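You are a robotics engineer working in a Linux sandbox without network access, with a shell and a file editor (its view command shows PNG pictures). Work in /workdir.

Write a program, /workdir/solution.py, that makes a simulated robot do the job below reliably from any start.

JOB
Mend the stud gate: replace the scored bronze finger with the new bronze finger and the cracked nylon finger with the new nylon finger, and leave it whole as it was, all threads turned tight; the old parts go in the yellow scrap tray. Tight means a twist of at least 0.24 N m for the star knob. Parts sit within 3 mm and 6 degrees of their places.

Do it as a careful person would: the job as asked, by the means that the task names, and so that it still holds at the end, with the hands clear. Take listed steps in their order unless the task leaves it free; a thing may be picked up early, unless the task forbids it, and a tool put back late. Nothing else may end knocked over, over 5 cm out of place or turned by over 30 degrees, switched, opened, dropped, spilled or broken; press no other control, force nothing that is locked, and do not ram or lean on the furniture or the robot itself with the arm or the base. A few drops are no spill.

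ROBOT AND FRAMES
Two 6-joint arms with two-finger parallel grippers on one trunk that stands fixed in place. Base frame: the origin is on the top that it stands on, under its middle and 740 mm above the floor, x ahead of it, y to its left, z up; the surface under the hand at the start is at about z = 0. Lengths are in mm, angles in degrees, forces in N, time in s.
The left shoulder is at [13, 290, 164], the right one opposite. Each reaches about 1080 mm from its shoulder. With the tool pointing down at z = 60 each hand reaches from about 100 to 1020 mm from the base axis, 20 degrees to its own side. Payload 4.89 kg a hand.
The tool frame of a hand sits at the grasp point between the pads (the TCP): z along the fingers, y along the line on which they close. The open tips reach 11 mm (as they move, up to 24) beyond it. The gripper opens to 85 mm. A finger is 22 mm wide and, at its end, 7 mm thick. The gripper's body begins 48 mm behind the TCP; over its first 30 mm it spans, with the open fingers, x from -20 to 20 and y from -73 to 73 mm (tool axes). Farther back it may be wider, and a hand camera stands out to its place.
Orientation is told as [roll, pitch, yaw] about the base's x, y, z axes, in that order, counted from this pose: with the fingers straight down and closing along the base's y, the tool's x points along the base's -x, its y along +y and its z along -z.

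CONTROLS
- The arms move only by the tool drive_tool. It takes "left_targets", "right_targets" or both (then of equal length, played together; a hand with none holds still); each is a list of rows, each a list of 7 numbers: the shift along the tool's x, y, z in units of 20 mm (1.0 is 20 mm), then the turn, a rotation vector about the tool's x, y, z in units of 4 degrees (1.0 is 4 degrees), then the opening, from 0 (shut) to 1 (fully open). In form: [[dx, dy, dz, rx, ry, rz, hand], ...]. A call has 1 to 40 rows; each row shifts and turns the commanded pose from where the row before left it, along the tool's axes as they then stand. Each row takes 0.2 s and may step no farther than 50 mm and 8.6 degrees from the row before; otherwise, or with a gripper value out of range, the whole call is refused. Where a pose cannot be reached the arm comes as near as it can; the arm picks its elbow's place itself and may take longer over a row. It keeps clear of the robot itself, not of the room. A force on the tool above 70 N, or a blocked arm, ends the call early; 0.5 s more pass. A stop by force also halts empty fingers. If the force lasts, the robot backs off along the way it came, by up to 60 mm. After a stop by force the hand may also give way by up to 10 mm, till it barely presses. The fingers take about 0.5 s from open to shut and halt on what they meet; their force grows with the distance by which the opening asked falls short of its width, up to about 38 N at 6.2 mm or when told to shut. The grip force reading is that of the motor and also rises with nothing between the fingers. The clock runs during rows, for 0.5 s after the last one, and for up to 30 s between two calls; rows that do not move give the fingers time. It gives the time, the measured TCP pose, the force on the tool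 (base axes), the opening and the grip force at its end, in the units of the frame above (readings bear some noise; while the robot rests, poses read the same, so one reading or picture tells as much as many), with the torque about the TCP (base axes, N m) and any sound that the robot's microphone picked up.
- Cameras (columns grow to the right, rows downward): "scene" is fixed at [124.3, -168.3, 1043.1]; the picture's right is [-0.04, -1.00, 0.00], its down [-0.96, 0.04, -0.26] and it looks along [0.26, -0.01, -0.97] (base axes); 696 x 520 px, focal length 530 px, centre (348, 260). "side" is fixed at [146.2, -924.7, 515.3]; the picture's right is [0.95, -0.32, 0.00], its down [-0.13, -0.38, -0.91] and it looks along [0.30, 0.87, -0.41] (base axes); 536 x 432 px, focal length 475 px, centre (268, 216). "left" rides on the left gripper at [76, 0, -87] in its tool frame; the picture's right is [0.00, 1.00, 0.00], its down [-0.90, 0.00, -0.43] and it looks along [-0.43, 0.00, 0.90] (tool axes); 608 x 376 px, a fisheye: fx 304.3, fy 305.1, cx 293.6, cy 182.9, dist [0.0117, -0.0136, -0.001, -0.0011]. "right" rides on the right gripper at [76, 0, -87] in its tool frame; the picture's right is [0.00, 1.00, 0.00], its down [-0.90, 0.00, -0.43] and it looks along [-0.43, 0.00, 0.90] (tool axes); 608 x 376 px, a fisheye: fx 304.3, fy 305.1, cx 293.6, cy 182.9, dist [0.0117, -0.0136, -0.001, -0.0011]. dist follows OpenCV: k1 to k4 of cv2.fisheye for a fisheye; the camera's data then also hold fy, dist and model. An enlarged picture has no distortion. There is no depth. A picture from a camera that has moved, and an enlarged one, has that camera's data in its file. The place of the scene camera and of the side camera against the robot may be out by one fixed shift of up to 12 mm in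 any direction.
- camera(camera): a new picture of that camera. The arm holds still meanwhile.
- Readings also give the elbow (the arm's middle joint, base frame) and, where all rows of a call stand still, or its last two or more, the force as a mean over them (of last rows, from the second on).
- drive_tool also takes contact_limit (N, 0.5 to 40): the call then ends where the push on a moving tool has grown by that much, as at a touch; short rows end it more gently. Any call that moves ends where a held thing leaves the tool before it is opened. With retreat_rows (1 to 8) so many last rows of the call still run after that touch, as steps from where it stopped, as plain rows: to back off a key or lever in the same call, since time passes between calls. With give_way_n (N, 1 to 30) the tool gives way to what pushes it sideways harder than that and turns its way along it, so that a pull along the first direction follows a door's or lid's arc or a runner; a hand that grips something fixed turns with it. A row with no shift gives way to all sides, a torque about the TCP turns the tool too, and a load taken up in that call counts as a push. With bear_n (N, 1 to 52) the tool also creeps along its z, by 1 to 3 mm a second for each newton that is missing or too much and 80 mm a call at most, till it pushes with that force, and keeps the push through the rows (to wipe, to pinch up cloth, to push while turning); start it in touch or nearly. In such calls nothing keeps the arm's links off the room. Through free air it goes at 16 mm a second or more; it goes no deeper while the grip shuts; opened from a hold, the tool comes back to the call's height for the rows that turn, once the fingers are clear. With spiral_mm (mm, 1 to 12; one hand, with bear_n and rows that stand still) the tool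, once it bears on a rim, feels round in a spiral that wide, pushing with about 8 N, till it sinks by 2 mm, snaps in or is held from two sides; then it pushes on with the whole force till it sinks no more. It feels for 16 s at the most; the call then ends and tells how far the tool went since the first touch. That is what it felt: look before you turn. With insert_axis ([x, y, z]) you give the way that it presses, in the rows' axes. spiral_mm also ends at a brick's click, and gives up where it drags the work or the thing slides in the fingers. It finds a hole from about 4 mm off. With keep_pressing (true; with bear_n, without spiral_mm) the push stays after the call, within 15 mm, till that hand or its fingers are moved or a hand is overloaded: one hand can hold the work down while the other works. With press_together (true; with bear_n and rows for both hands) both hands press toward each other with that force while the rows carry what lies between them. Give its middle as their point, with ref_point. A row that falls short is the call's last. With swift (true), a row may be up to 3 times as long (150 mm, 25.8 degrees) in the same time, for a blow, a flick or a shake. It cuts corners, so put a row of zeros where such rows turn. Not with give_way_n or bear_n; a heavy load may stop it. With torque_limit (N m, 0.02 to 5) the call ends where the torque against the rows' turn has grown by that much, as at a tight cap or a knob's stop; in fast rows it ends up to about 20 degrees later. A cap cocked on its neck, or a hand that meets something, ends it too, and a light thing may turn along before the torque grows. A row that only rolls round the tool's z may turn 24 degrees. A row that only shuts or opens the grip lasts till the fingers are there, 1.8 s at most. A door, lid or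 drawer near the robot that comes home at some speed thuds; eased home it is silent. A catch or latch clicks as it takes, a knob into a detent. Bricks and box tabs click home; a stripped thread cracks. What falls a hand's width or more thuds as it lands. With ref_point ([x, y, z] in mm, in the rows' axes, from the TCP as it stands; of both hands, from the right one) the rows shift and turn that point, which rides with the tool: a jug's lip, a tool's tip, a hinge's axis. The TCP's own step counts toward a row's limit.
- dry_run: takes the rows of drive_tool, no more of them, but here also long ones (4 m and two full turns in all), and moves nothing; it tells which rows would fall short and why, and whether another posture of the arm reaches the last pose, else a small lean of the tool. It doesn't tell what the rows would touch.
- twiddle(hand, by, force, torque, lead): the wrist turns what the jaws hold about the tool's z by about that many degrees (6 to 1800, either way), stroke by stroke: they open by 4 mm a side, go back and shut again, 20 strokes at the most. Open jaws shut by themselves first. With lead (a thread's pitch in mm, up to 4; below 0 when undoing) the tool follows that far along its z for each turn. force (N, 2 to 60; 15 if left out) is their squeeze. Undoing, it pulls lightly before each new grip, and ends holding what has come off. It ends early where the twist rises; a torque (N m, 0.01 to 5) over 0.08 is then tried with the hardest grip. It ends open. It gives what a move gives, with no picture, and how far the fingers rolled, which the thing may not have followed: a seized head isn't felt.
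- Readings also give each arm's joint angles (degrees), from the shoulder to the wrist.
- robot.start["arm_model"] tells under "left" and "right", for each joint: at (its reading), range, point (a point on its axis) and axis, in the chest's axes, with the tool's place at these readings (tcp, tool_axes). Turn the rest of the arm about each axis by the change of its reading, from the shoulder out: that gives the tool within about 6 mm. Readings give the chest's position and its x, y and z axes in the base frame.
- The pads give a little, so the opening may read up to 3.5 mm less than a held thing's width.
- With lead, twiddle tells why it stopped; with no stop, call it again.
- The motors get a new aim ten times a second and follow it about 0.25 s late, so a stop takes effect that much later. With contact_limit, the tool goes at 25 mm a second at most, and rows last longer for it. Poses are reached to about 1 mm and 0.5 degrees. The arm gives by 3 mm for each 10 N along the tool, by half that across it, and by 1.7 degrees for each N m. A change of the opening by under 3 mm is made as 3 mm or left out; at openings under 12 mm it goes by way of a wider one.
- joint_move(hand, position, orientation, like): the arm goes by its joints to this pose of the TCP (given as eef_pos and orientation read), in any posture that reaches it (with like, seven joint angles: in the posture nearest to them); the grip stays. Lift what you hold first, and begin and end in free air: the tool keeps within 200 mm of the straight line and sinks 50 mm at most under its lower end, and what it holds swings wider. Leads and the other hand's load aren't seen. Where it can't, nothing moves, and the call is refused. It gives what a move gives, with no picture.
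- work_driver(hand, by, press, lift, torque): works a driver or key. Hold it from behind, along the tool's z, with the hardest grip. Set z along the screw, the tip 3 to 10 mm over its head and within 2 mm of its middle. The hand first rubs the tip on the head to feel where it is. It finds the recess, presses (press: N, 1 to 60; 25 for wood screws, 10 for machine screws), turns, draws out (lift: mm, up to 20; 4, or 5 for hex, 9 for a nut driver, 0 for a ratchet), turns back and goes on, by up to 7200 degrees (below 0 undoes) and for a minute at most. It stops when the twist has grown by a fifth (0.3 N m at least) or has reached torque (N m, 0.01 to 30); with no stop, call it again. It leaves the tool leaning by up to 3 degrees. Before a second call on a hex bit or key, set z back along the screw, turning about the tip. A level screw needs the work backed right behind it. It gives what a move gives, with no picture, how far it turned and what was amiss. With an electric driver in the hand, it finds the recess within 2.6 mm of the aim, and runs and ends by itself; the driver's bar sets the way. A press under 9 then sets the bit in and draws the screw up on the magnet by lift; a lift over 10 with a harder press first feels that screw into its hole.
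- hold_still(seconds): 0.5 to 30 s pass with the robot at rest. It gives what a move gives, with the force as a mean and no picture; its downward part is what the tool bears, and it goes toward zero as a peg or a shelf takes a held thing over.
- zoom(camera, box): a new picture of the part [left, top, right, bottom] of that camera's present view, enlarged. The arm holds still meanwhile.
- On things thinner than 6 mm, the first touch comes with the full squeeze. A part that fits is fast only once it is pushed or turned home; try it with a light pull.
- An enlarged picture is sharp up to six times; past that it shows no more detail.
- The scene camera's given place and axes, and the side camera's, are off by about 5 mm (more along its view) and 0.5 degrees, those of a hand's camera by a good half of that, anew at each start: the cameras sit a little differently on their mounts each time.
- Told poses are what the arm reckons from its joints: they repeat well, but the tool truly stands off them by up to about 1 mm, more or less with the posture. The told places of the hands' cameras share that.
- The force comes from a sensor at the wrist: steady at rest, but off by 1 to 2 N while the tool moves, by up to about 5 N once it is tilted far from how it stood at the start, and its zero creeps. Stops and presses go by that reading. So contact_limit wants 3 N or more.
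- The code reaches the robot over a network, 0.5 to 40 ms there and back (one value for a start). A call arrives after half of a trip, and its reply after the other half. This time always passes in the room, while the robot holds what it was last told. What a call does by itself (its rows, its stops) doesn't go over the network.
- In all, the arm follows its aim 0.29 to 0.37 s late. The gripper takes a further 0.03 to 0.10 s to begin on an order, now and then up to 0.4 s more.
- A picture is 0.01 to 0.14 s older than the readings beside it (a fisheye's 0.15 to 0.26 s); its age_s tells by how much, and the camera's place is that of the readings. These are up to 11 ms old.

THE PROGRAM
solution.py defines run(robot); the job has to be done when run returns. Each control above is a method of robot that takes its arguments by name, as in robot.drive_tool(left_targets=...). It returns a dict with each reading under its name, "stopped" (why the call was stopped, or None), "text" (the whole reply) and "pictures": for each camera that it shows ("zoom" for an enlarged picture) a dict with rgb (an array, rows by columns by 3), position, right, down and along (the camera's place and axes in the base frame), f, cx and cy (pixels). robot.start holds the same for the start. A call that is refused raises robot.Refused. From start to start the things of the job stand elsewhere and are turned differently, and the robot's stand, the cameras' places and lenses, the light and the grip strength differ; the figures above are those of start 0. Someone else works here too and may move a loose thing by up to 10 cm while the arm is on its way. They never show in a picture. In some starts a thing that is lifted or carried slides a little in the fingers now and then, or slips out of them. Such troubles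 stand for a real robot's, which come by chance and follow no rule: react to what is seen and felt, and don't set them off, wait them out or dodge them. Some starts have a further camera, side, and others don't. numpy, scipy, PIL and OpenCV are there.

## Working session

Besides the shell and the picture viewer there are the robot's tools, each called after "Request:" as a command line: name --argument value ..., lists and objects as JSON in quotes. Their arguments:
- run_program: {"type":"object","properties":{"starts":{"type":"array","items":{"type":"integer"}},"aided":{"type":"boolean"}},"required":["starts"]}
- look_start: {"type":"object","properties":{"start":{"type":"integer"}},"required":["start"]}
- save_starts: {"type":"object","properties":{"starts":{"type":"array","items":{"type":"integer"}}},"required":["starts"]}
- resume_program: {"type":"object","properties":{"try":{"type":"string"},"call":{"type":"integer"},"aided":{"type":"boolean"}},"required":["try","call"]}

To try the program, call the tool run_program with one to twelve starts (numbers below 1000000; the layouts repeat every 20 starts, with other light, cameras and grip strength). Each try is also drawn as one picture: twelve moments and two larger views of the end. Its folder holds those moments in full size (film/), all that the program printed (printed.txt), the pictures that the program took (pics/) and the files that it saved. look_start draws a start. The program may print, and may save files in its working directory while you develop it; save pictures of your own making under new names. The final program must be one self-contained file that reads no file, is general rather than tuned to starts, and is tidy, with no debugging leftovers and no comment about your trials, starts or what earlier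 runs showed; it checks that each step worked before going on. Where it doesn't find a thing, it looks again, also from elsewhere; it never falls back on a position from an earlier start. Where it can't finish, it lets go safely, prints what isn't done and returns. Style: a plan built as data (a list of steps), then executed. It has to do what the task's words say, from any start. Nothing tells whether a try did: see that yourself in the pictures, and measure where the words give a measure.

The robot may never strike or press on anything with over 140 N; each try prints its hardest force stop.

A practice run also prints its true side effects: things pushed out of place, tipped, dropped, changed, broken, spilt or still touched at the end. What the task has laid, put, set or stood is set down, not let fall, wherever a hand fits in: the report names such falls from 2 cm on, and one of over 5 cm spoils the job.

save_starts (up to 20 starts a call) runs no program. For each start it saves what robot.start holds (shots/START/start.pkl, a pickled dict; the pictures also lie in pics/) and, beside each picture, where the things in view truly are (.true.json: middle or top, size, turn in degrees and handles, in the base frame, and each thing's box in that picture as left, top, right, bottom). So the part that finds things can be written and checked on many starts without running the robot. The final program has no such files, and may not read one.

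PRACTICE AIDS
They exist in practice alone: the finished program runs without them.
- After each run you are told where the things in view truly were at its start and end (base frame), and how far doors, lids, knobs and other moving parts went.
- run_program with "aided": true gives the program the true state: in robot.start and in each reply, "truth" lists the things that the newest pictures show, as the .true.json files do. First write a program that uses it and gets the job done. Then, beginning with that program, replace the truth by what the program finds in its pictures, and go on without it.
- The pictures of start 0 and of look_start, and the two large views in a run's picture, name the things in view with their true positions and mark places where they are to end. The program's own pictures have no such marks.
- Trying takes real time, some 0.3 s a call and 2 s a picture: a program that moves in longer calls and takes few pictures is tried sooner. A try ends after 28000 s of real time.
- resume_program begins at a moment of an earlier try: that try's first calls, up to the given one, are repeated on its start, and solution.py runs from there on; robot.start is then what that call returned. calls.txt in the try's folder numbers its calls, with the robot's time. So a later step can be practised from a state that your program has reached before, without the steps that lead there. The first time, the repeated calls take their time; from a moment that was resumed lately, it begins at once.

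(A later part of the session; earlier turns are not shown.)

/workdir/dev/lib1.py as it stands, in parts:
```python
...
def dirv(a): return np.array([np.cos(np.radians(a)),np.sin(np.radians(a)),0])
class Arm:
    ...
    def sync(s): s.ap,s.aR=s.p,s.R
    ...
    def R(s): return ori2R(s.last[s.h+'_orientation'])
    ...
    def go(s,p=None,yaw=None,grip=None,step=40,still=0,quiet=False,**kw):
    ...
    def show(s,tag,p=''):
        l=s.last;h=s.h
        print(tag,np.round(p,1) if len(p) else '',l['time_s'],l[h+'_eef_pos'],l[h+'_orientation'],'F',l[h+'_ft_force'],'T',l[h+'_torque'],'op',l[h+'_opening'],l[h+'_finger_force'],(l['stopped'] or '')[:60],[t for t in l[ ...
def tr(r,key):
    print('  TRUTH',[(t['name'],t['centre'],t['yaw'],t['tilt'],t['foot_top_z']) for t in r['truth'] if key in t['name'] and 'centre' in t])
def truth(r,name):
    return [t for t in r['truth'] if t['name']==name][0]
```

View /workdir/view/a.png

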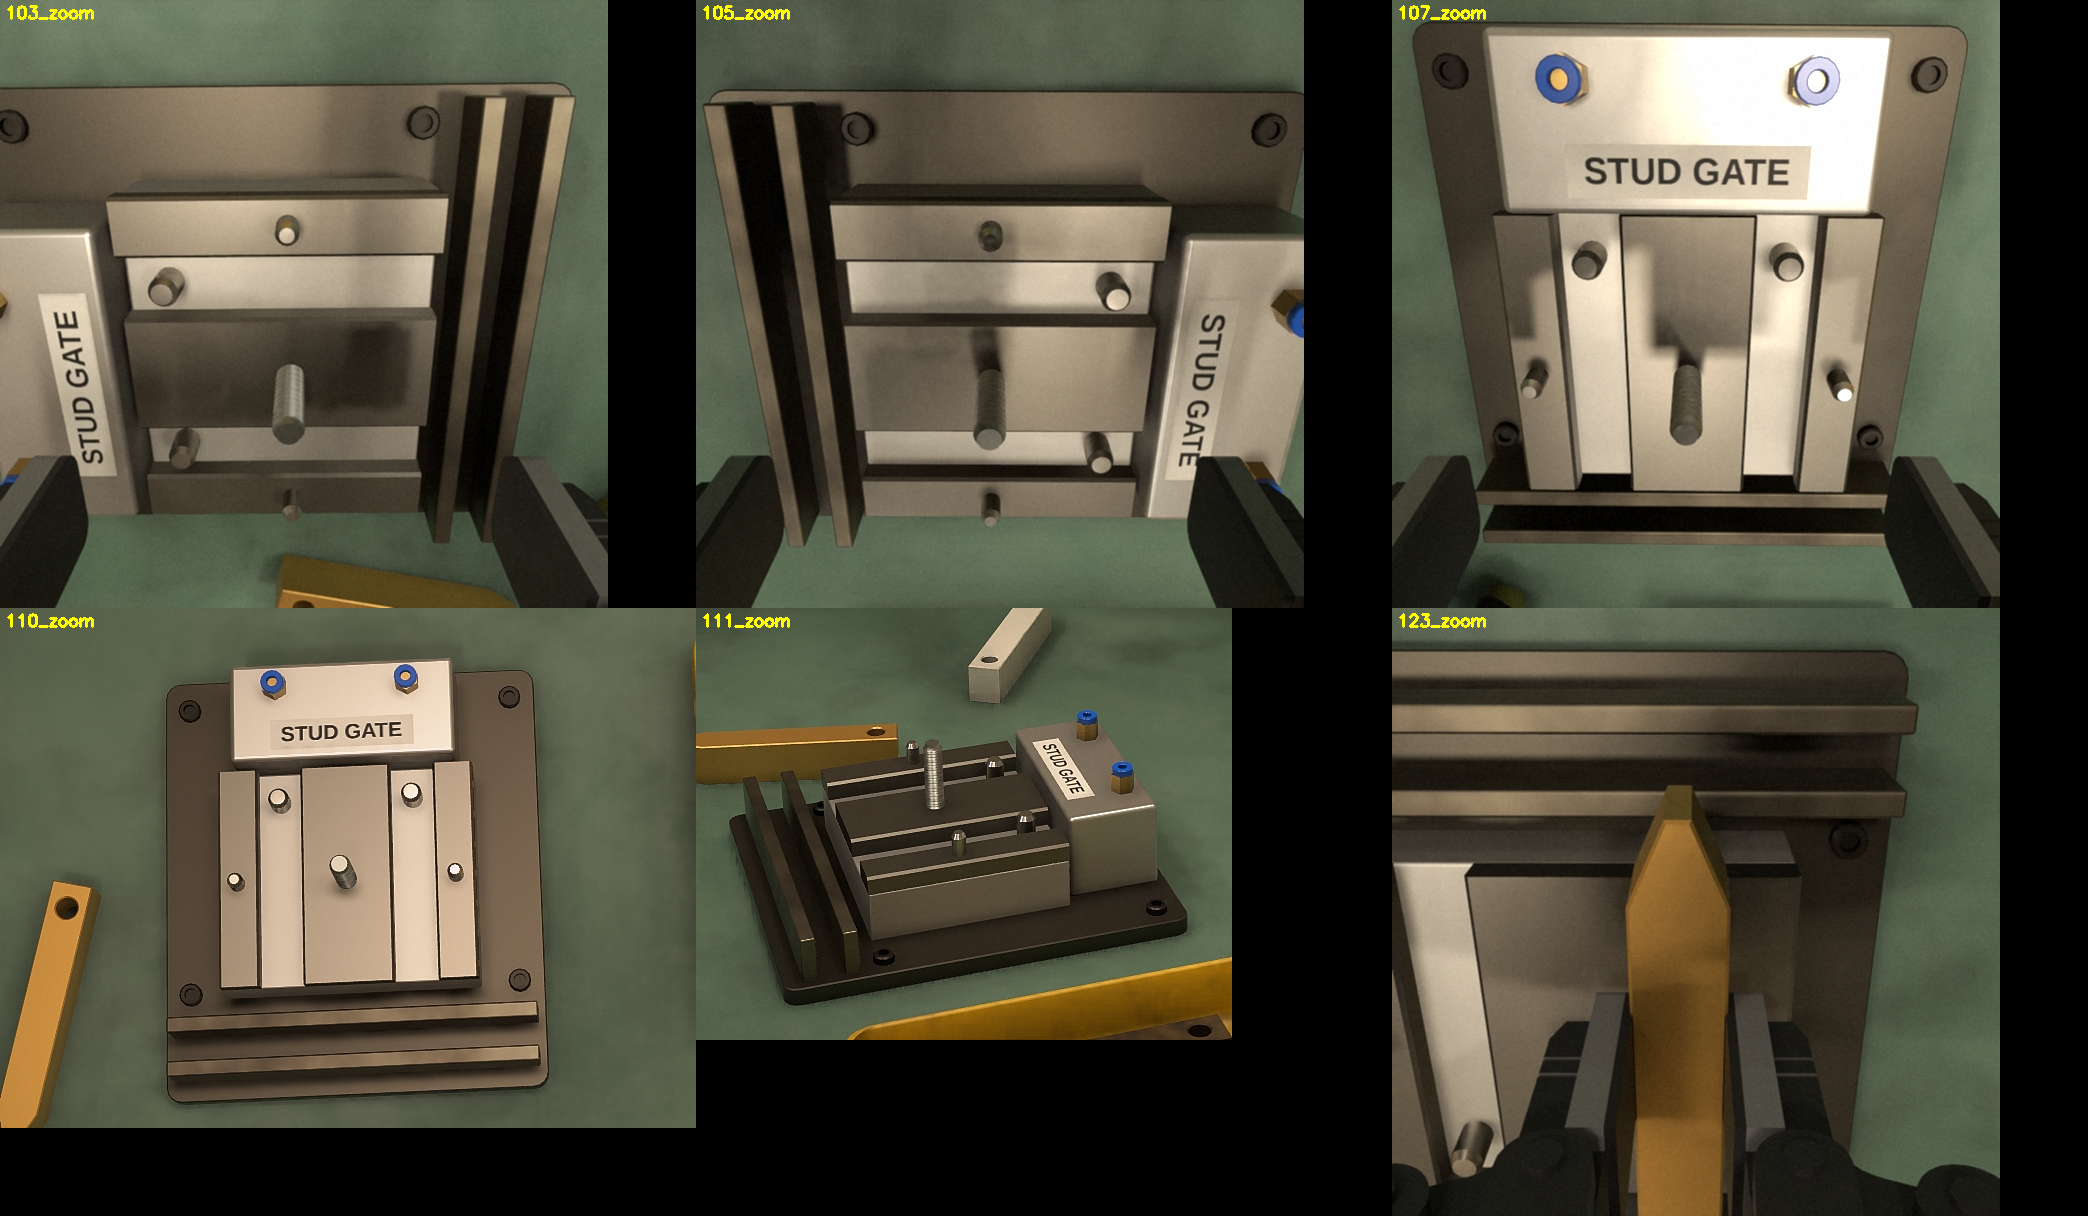

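View /workdir/view/b.png

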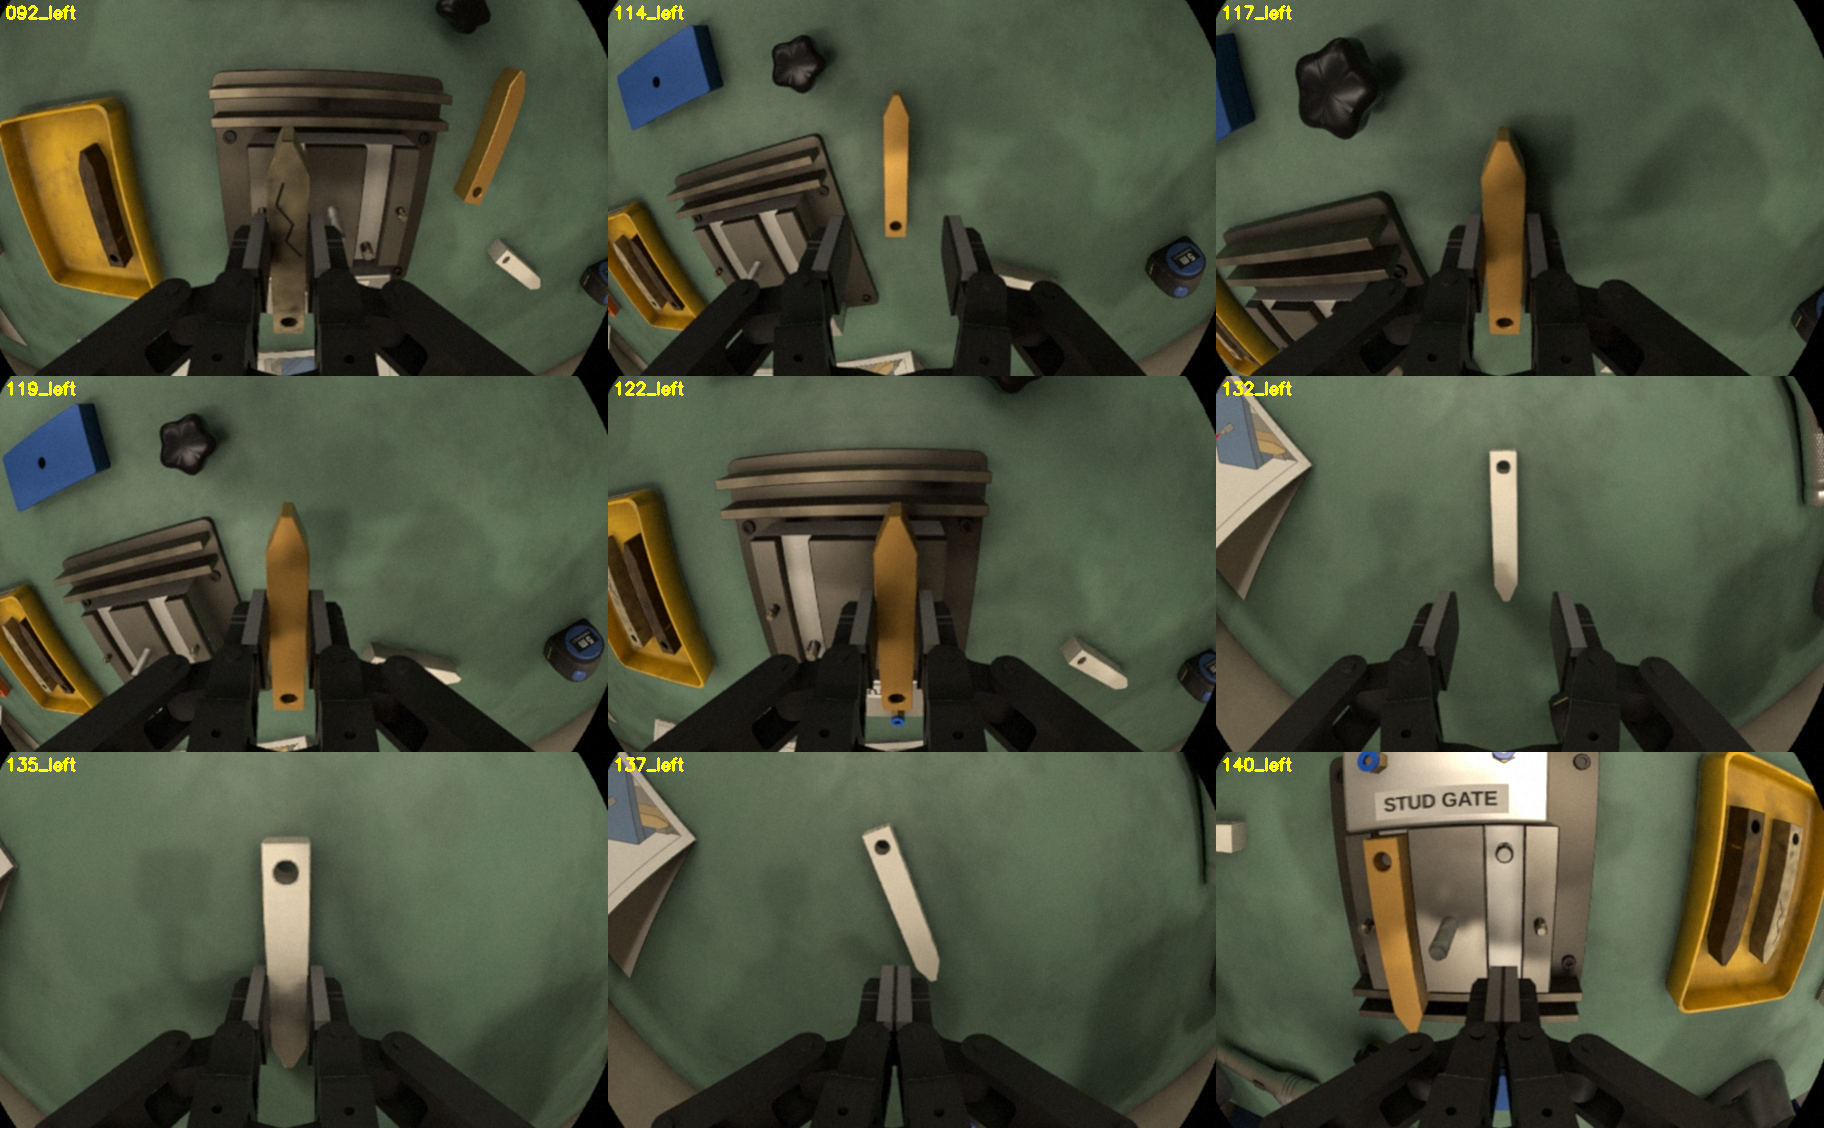

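```bash
cd /workdir && sed -n '115,125p' runs/006_start0/calls.txt; cat dev/lib1.py > solution.py; cat >> solution.py <<'EOF'
def run(robot):
    a=Arm(robot,'left',robot.hold_still(seconds=0.5))
    side=lambda: robot.zoom(camera='side',box=[170,190,280,300])
    def T(name):
        for c in ('left','scene'):
            r=robot.camera(camera=c)
            if any(t['name']==name for t in r['truth']): return truth(r,name)
    for k in range(3):
        name='new nylon finger'; y=-106
        t=T(name); print(t); yaw=t['yaw']+90; c=np.array(t['centre'])-dirv(yaw)*8.5
        yaw=(yaw+200)%360-200
        a.go([c[0],c[1],120],yaw,40); a.go([c[0],c[1],30]); a.go(grip=0,still=2)
        a.go([c[0],c[1],50],step=5,still=3); print(T(name))
        if a.last['left_opening']<5: continue
        a.go([c[0],c[1],105],step=10,still=3); print(T(name))
        if a.last['left_opening']<5: continue
        a.go([312,y,105],0); a.go([312,y,80],still=2)
        a.go([312,y,54],contact_limit=10,step=3); rr=side(); tr(rr,name)
        a.go(grip=30); a.go([312,y,120]); rr=side(); tr(rr,name)
        break
    t=T('gate cover'); print(t); c=t['centre']
    a.go([c[0],c[1],120],-90,75); robot.camera(camera='left'); a.go([c[0],c[1],25]); a.go(grip=0,still=2)
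    a.go([c[0],c[1],115],step=15); robot.camera(camera='left'); a.go([330,-80,115]); a.go([330,-80,90],still=2); print(T('gate cover')); robot.zoom(camera='left',box=[190,90,400,350])
    a.go([330,-80,58],contact_limit=10,step=3); tr(side(),'cover')
    a.go(grip=70); a.go([330,-80,130]); tr(side(),'cover')
    t=T('star knob'); print(t); c=t['centre']
    a.go([c[0],c[1],120],0,60); a.go([c[0],c[1],29]); a.go(grip=0,still=2)
    a.go([c[0],c[1],125],step=15); a.go([330,-80,125]); a.go([330,-80,105],still=2); print(T('star knob')); robot.zoom(camera='left',box=[230,150,360,290])
    a.go([330,-80,85],contact_limit=6,step=2); tr(side(),'knob')
    for i in range(5):
        a.last=robot.twiddle(hand='left',by=1080,force=20,torque=0.4,lead=1.25); a.show('tw'); tr(side(),'knob')
        if a.last['stopped']: break
    a.sync(); a.grip=60; a.go([330,-80,150])
EOF
```

```text
115 306.1 s drive_tool
116 306.1 s zoom
117 308.4 s drive_tool
118 308.4 s camera
119 309.7 s drive_tool
120 311.0 s drive_tool
121 311.0 s camera
122 312.1 s drive_tool
123 312.1 s camera
124 318.8 s drive_tool
125 320.1 s drive_tool
```

Request:
resume_program --try "runs/006_start0" --call 116 --aided true

```text
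start 0: the program ran to its end; ended at 516 s after 50 calls; force stops 0; side effects: none; picture: runs/007_start0/film.png
truly, at the start (base frame, mm): new bronze finger middle [286.0, 42.0, 10.0], turned -103.0 degrees; new nylon finger middle [421.0, 129.0, 10.0], turned 147.0 degrees; gate cover middle [330.0, -80.0, 48.0], turned -90.0 degrees; star knob middle [330.0, -80.0, 72.0], turned -90.0 degrees; scored bronze finger middle [320.0, -54.0, 40.0], turned -90.0 degrees; cracked nylon finger middle [320.0, -106.0, 40.0], turned -90.0 degrees; gate scrap top [345.0, -285.0, 4.0], turned -90.0 degrees; stud gate leaflet middle [639.0, -188.0, 133.0], turned -82.0 degrees; orange valve middle [385.0, -485.0, 24.0], turned -89.0 degrees; tape measure middle [470.0, 343.0, 33.0], turned -85.0 degrees; red valve middle [385.0, -543.0, 24.0], turned -87.0 degrees; yellow valve middle [385.0, -601.0, 24.0], turned -85.0 degrees; yellow scrap tray middle [345.0, -285.0, 15.0], turned -90.0 degrees; valve island leaflet middle [584.0, -830.0, 133.0], turned -90.0 degrees
truly, at the end (base frame, mm): new bronze finger middle [320.0, -54.0, 40.0], turned -90.0 degrees; new nylon finger middle [321.0, -106.0, 40.0], turned -90.0 degrees; gate cover middle [330.0, -80.0, 48.0], turned -90.0 degrees; star knob middle [330.0, -80.0, 72.0], turned -100.0 degrees; scored bronze finger middle [346.0, -255.0, 14.0], turned -90.0 degrees; cracked nylon finger middle [346.0, -300.0, 14.0], turned -90.0 degrees; gate scrap top [345.0, -285.0, 4.0], turned -90.0 degrees; yellow scrap tray middle [345.0, -285.0, 15.0], turned -90.0 degrees; stud gate leaflet middle [639.0, -188.0, 133.0], turned -82.0 degrees; torch middle [130.0, 183.0, 22.0], turned -100.0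 degrees; orange valve middle [385.0, -485.0, 24.0], turned -89.0 degrees; red valve middle [385.0, -543.0, 24.0], turned -87.0 degrees; yellow valve middle [385.0, -601.0, 24.0], turned -85.0 degrees; white valve middle [263.0, -485.0, 24.0], turned -95.0 degrees; valve island leaflet middle [584.0, -830.0, 133.0], turned -90.0 degrees
80.0, 48.0], -90.0, 0, [38.0, 59.0])]
go [329.9 -80.1  63.3] 343.4 [329.9, -80.0, 63.3] [-0.1, -0.1, -89.8] F [-0.3, 0.4, -0.8] T [-0.06, -0.06, 0.03] op 70.8 0.1  []
go [330. -80. 130.] 344.4 [329.9, -80.1, 129.6] [-0.1, -0.2, -89.8] F [0.3, 0.8, -1.7] T [-0.1, 0.03, 0.01] op 70.8 0.0  []
  TRUTH [('gate cover', [330.0, -80.0, 48.0], -90.0, 0, [38.0, 59.0])]
{'name': 'star knob', 'centre': [200.0, 0.0, 13.0], 'size': [36.0, 34.0, 26.0], 'yaw': -88.0, 'tilt': 0, 'foot_top_z': [0.0, 26.0]}
go [200.   0. 120.] 347.5 [199.6, -0.2, 120.2] [-0.2, -0.2, 0.1] F [0.6, 0.4, -1.3] T [-0.05, 0.07, 0.01] op 59.5 0.0  []
go [200.   0.  29.] 348.8 [200.1, 0.4, 29.6] [0.1, 0.0, 0.1] F [1.0, 0.5, -1.2] T [-0.07, 0.11, 0.02] op 59.5 0.0  []
go [2.00e+02 1.00e-01 2.92e+01] 350.3 [200.1, 0.5, 29.7] [0.0, 0.0, 0.1] F [1.0, 0.3, -1.0] T [-0.06, 0.08, 0.03] op 35.5 37.7  []
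go [200.   0. 125.] 352.4 [199.8, 0.3, 125.1] [0.0, 0.0, 0.1] F [0.6, 0.5, -1.4] T [-0.08, 0.07, 0.0] op 35.5 38.3  []
go [330. -80. 125.] 353.9 [330.5, -80.7, 125.0] [0.0, 0.0, 0.0] F [0.2, -0.1, -1.4] T [0.0, 0.0, 0.02] op 35.5 37.9  []
go [330. -80. 105.] 355.1 [330.2, -79.9, 104.7] [0.0, 0.0, 0.1] F [0.0, 0.6, -1.2] T [-0.08, -0.01, 0.03] op 35.5 37.8  []
{'name': 'star knob', 'centre': [330.0, -80.0, 88.0], 'size': [36.0, 34.0, 26.0], 'yaw': -88.0, 'tilt': 0, 'foot_top_z': [75.0, 101.0]}
go [330. -80.  85.] 357.3 [330.0, -79.9, 95.5] [0.0, 0.0, 0.0] F [0.2, -0.5, -0.3] T [-0.01, 0.0, 0.02] op 35.5 37.4 stopped in row 8 (left hand): the force on the tool changed  []
  TRUTH [('star knob', [330.0, -80.0, 79.0], -88.0, 0, [66.0, 92.0])]
tw  423.9 [330.4, -80.1, 93.1] [0.1, -0.7, -179.4] F [0.6, 2.1, -0.9] T [-0.3, 0.08, 0.0] op 52.1 0.1  ['fingers rolled: 1080.0', 'strokes: 7']
  TRUTH [('star knob', [330.0, -80.0, 75.0], -88.0, 0, [62.0, 88.0])]
tw  489.5 [330.6, -79.9, 91.1] [0.3, -0.2, 161.2] F [-0.4, 1.1, -0.4] T [-0.16, -0.07, 0.01] op 52.1 0.0  ['fingers rolled: 920.0', 'strokes: 6']
  TRUTH [('star knob', [330.0, -80.0, 72.0], 72.0, 0, [59.0, 85.0])]
tw  514.7 [330.8, -79.4, 90.7] [-0.2, 0.3, -134.7] F [0.0, 0.4, -1.4] T [-0.07, -0.04, 0.0] op 52.8 0.1 the twist at the wrist rose to the torque asked for ['fingers rolled: 128.0', 'strokes: 3', 'stopped: the twist at the wrist rose to the torque asked for']
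  TRUTH [('star knob', [330.0, -80.0, 72.0], -100.0, 0, [59.0, 85.0])]
go [330. -80. 150.] 515.8 [329.4, -80.0, 150.4] [0.2, -0.1, -134.7] F [0.7, 0.5, -1.5] T [-0.07, 0.08, -0.01] op 59.5 0.1  []
```

```bash
cd /workdir; cat runs/007_start0/printed.txt | cut -c1-250 | head -32
```

```text
{'name': 'new nylon finger', 'centre': [421.0, 129.0, 10.0], 'size': [16.0, 105.0, 20.0], 'yaw': 147.0, 'tilt': 0, 'foot_top_z': [0.0, 20.0]}
go [425.6 136.1 120. ] 310.9 [424.9, 136.5, 119.5] [-0.2, 0.1, -122.8] F [0.5, 0.1, -1.7] T [-0.02, 0.06, 0.01] op 40.3 0.1  []
go [425.6 136.1  30. ] 312.2 [425.6, 136.3, 30.6] [0.2, 0.0, -122.7] F [0.4, 0.1, 0.0] T [-0.01, 0.05, 0.02] op 40.3 0.0  []
go [425.6 136.2  30.2] 313.4 [425.6, 136.4, 30.5] [0.2, 0.0, -122.7] F [-0.1, 0.0, -0.4] T [0.0, -0.05, 0.02] op 16.1 37.8  []
go [425.6 136.1  50. ] 315.5 [425.0, 136.6, 50.0] [0.2, 0.0, -122.7] F [-0.6, 0.7, -1.3] T [-0.09, -0.11, 0.01] op 16.1 37.3  []
{'name': 'new nylon finger', 'centre': [420.0, 129.0, 30.0], 'size': [16.0, 105.0, 20.0], 'yaw': 147.0, 'tilt': 0, 'foot_top_z': [20.0, 40.0]}
go [425.6 136.1 105. ] 318.0 [425.0, 136.8, 105.0] [0.2, 0.0, -122.7] F [0.6, 1.1, -1.5] T [-0.15, 0.06, 0.0] op 16.1 37.6  []
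{'name': 'new nylon finger', 'centre': [420.0, 129.0, 85.0], 'size': [16.0, 105.0, 20.0], 'yaw': 147.0, 'tilt': 0, 'foot_top_z': [75.0, 95.0]}
go [ 312. -106.  105.] 321.9 [312.0, -106.2, 104.5] [0.1, -0.2, 0.0] F [-0.5, 0.6, -1.8] T [-0.09, -0.08, 0.01] op 16.1 38.2  []
go [ 312. -106.   80.] 323.2 [311.9, -105.4, 80.2] [0.1, -0.2, 0.0] F [0.2, 0.5, -1.6] T [-0.06, 0.03, 0.01] op 16.1 37.4  []
go [ 312. -106.   54.] 325.6 [312.3, -105.7, 62.4] [0.1, -0.2, 0.0] F [0.3, 0.7, -0.1] T [-0.11, 0.04, 0.02] op 16.1 37.9 stopped in row 9 (left hand): the force on the tool changed  []
  TRUTH [('new nylon finger', [321.0, -106.0, 42.0], -90.0, 0, [32.0, 52.0])]
go [ 312.3 -105.7   62.4] 326.5 [312.3, -105.7, 62.3] [0.1, -0.2, 0.0] F [0.5, 0.8, -1.1] T [-0.12, 0.05, 0.02] op 30.0 0.0  []
go [ 312. -106.  120.] 327.6 [312.4, -105.9, 120.1] [0.0, 0.2, 0.0] F [0.2, 0.0, -1.4] T [0.0, 0.02, 0.01] op 30.0 0.0  []
  TRUTH [('new nylon finger', [321.0, -106.0, 40.0], -90.0, 0, [30.0, 50.0])]
{'name': 'gate cover', 'centre': [169.0, -119.0, 10.0], 'size': [100.0, 52.0, 20.0], 'yaw': -90.0, 'tilt': 0, 'foot_top_z': [0.0, 21.0]}
go [ 169. -119.  120.] 330.7 [169.3, -119.4, 120.0] [0.2, 0.0, -89.9] F [0.7, 0.1, -0.9] T [-0.01, 0.09, 0.03] op 74.9 0.0  []
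go [ 169. -119.   25.] 331.9 [169.2, -119.3, 25.1] [-0.1, -0.1, -89.8] F [0.7, -0.4, -0.8] T [0.05, 0.09, 0.03] op 74.9 0.0  []
go [ 169.1 -119.1   25. ] 333.9 [169.2, -119.2, 25.1] [-0.1, -0.1, -89.8] F [0.5, 0.8, -0.8] T [-0.26, 0.0, 0.0] op 51.6 37.8  []
go [ 169. -119.  115.] 335.8 [169.2, -119.3, 114.5] [-0.1, -0.1, -89.8] F [0.6, 0.5, -2.6] T [-0.07, 0.08, 0.01] op 51.6 37.3  []
go [330. -80. 115.] 337.5 [330.1, -79.6, 114.3] [-0.1, -0.1, -89.8] F [0.2, -0.1, -3.3] T [0.02, 0.01, 0.02] op 51.6 37.5  []
go [330. -80.  90.] 338.7 [329.3, -79.7, 90.1] [-0.1, -0.1, -89.8] F [0.4, 0.5, -2.9] T [-0.07, 0.04, 0.03] op 51.6 37.7  []
{'name': 'gate cover', 'centre': [329.0, -79.0, 75.0], 'size': [100.0, 52.0, 20.0], 'yaw': -90.0, 'tilt': 0, 'foot_top_z': [65.0, 85.0]}
go [330. -80.  58.] 341.8 [329.9, -80.1, 63.3] [-0.1, -0.1, -89.8] F [-0.6, 0.8, -0.1] T [-0.05, -0.06, 0.03] op 51.6 37.6 stopped in row 11 (left hand): the force on the tool changed []
  TRUTH [('gate cover', [330.0, -80.0, 48.0], -90.0, 0, [38.0, 59.0])]
go [329.9 -80.1  63.3] 343.4 [329.9, -80.0, 63.3] [-0.1, -0.1, -89.8] F [-0.3, 0.4, -0.8] T [-0.06, -0.06, 0.03] op 70.8 0.1  []
go [330. -80. 130.] 344.4 [329.9, -80.1, 129.6] [-0.1, -0.2, -89.8] F [0.3, 0.8, -1.7] T [-0.1, 0.03, 0.01] op 70.8 0.0  []
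  TRUTH [('gate cover', [330.0, -80.0, 48.0], -90.0, 0, [38.0, 59.0])]
{'name': 'star knob', 'centre': [200.0, 0.0, 13.0], 'size': [36.0, 34.0, 26.0], 'yaw': -88.0, 'tilt': 0, 'foot_top_z': [0.0, 26.0]}
go [200.   0. 120.] 347.5 [199.6, -0.2, 120.2] [-0.2, -0.2, 0.1] F [0.6, 0.4, -1.3] T [-0.05, 0.07, 0.01] op 59.5 0.0  []
go [200.   0.  29.] 348.8 [200.1, 0.4, 29.6] [0.1, 0.0, 0.1] F [1.0, 0.5, -1.2] T [-0.07, 0.11, 0.02] op 59.5 0.0  []
go [2.00e+02 1.00e-01 2.92e+01] 350.3 [200.1, 0.5, 29.7] [0.0, 0.0, 0.1] F [1.0, 0.3, -1.0] T [-0.06, 0.08, 0.03] op 35.5 37.7  []
```

```bash
cd /workdir && cat dev/lib1.py > solution.py; cat >> solution.py <<'EOF'
def run(robot):
    a=Arm(robot,'left')
    a.go([380,120,330],quiet=True); a.go([330,60,260],quiet=True)
    def T(name,fresh=True):
        for c in ('left','scene'):
            r=robot.camera(camera=c)
            if any(t['name']==name for t in r['truth']): return truth(r,name)
    def rel(name):
        ts=[t for t in a.last.get('truth',[]) if t['name']==name]
        if not ts: return '?'
        t=ts[0]; return f"{np.round(a.R.T@(np.array(t['centre'])-a.p)).astype(int).tolist()}y{(t['yaw']+90-a.yaw+90)%180-90:.0f}t{t['tilt']}"
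    for k in range(6):
        name=('new nylon finger','new bronze finger')[k%2]
        t=T(name); 
        if t['tilt']>5: print(name,'tilted',t); continue
        yaw=t['yaw']+90; c=np.array(t['centre'])-dirv(yaw)*8.5
        yaw=(yaw+200)%360-200
        if yaw>110: yaw-=180
        a.go([c[0],c[1],120],yaw,40,quiet=True); t2=T(name)
        if np.linalg.norm(np.array(t2['centre'])-t['centre'])>2: print('MOVED',t,t2); continue
        a.go([c[0],c[1],33],quiet=True); a.go(grip=0,still=2,quiet=True); log=[rel(name)]
        for p,st in (([c[0],c[1],55],10),([c[0],c[1],105],15),([312,-30,105],30),([c[0],c[1],105],30),([c[0],c[1],50],20)):
            a.go(p,step=st,quiet=True); log.append(rel(name))
            if a.last['left_opening']<5 or a.last['stopped']:
                a.show('LOST',p); a.last=robot.hold_still(seconds=2); print(T(name)); break
        else:
            a.go([c[0],c[1],25],step=4,contact_limit=5,quiet=True); log.append(a.p[2]); a.go(grip=35,quiet=True)
        print(name[4:9],a.last['time_s'],*log)
        a.go([a.p[0],a.p[1],150],quiet=True)
EOF
```

```text
(no output)
```

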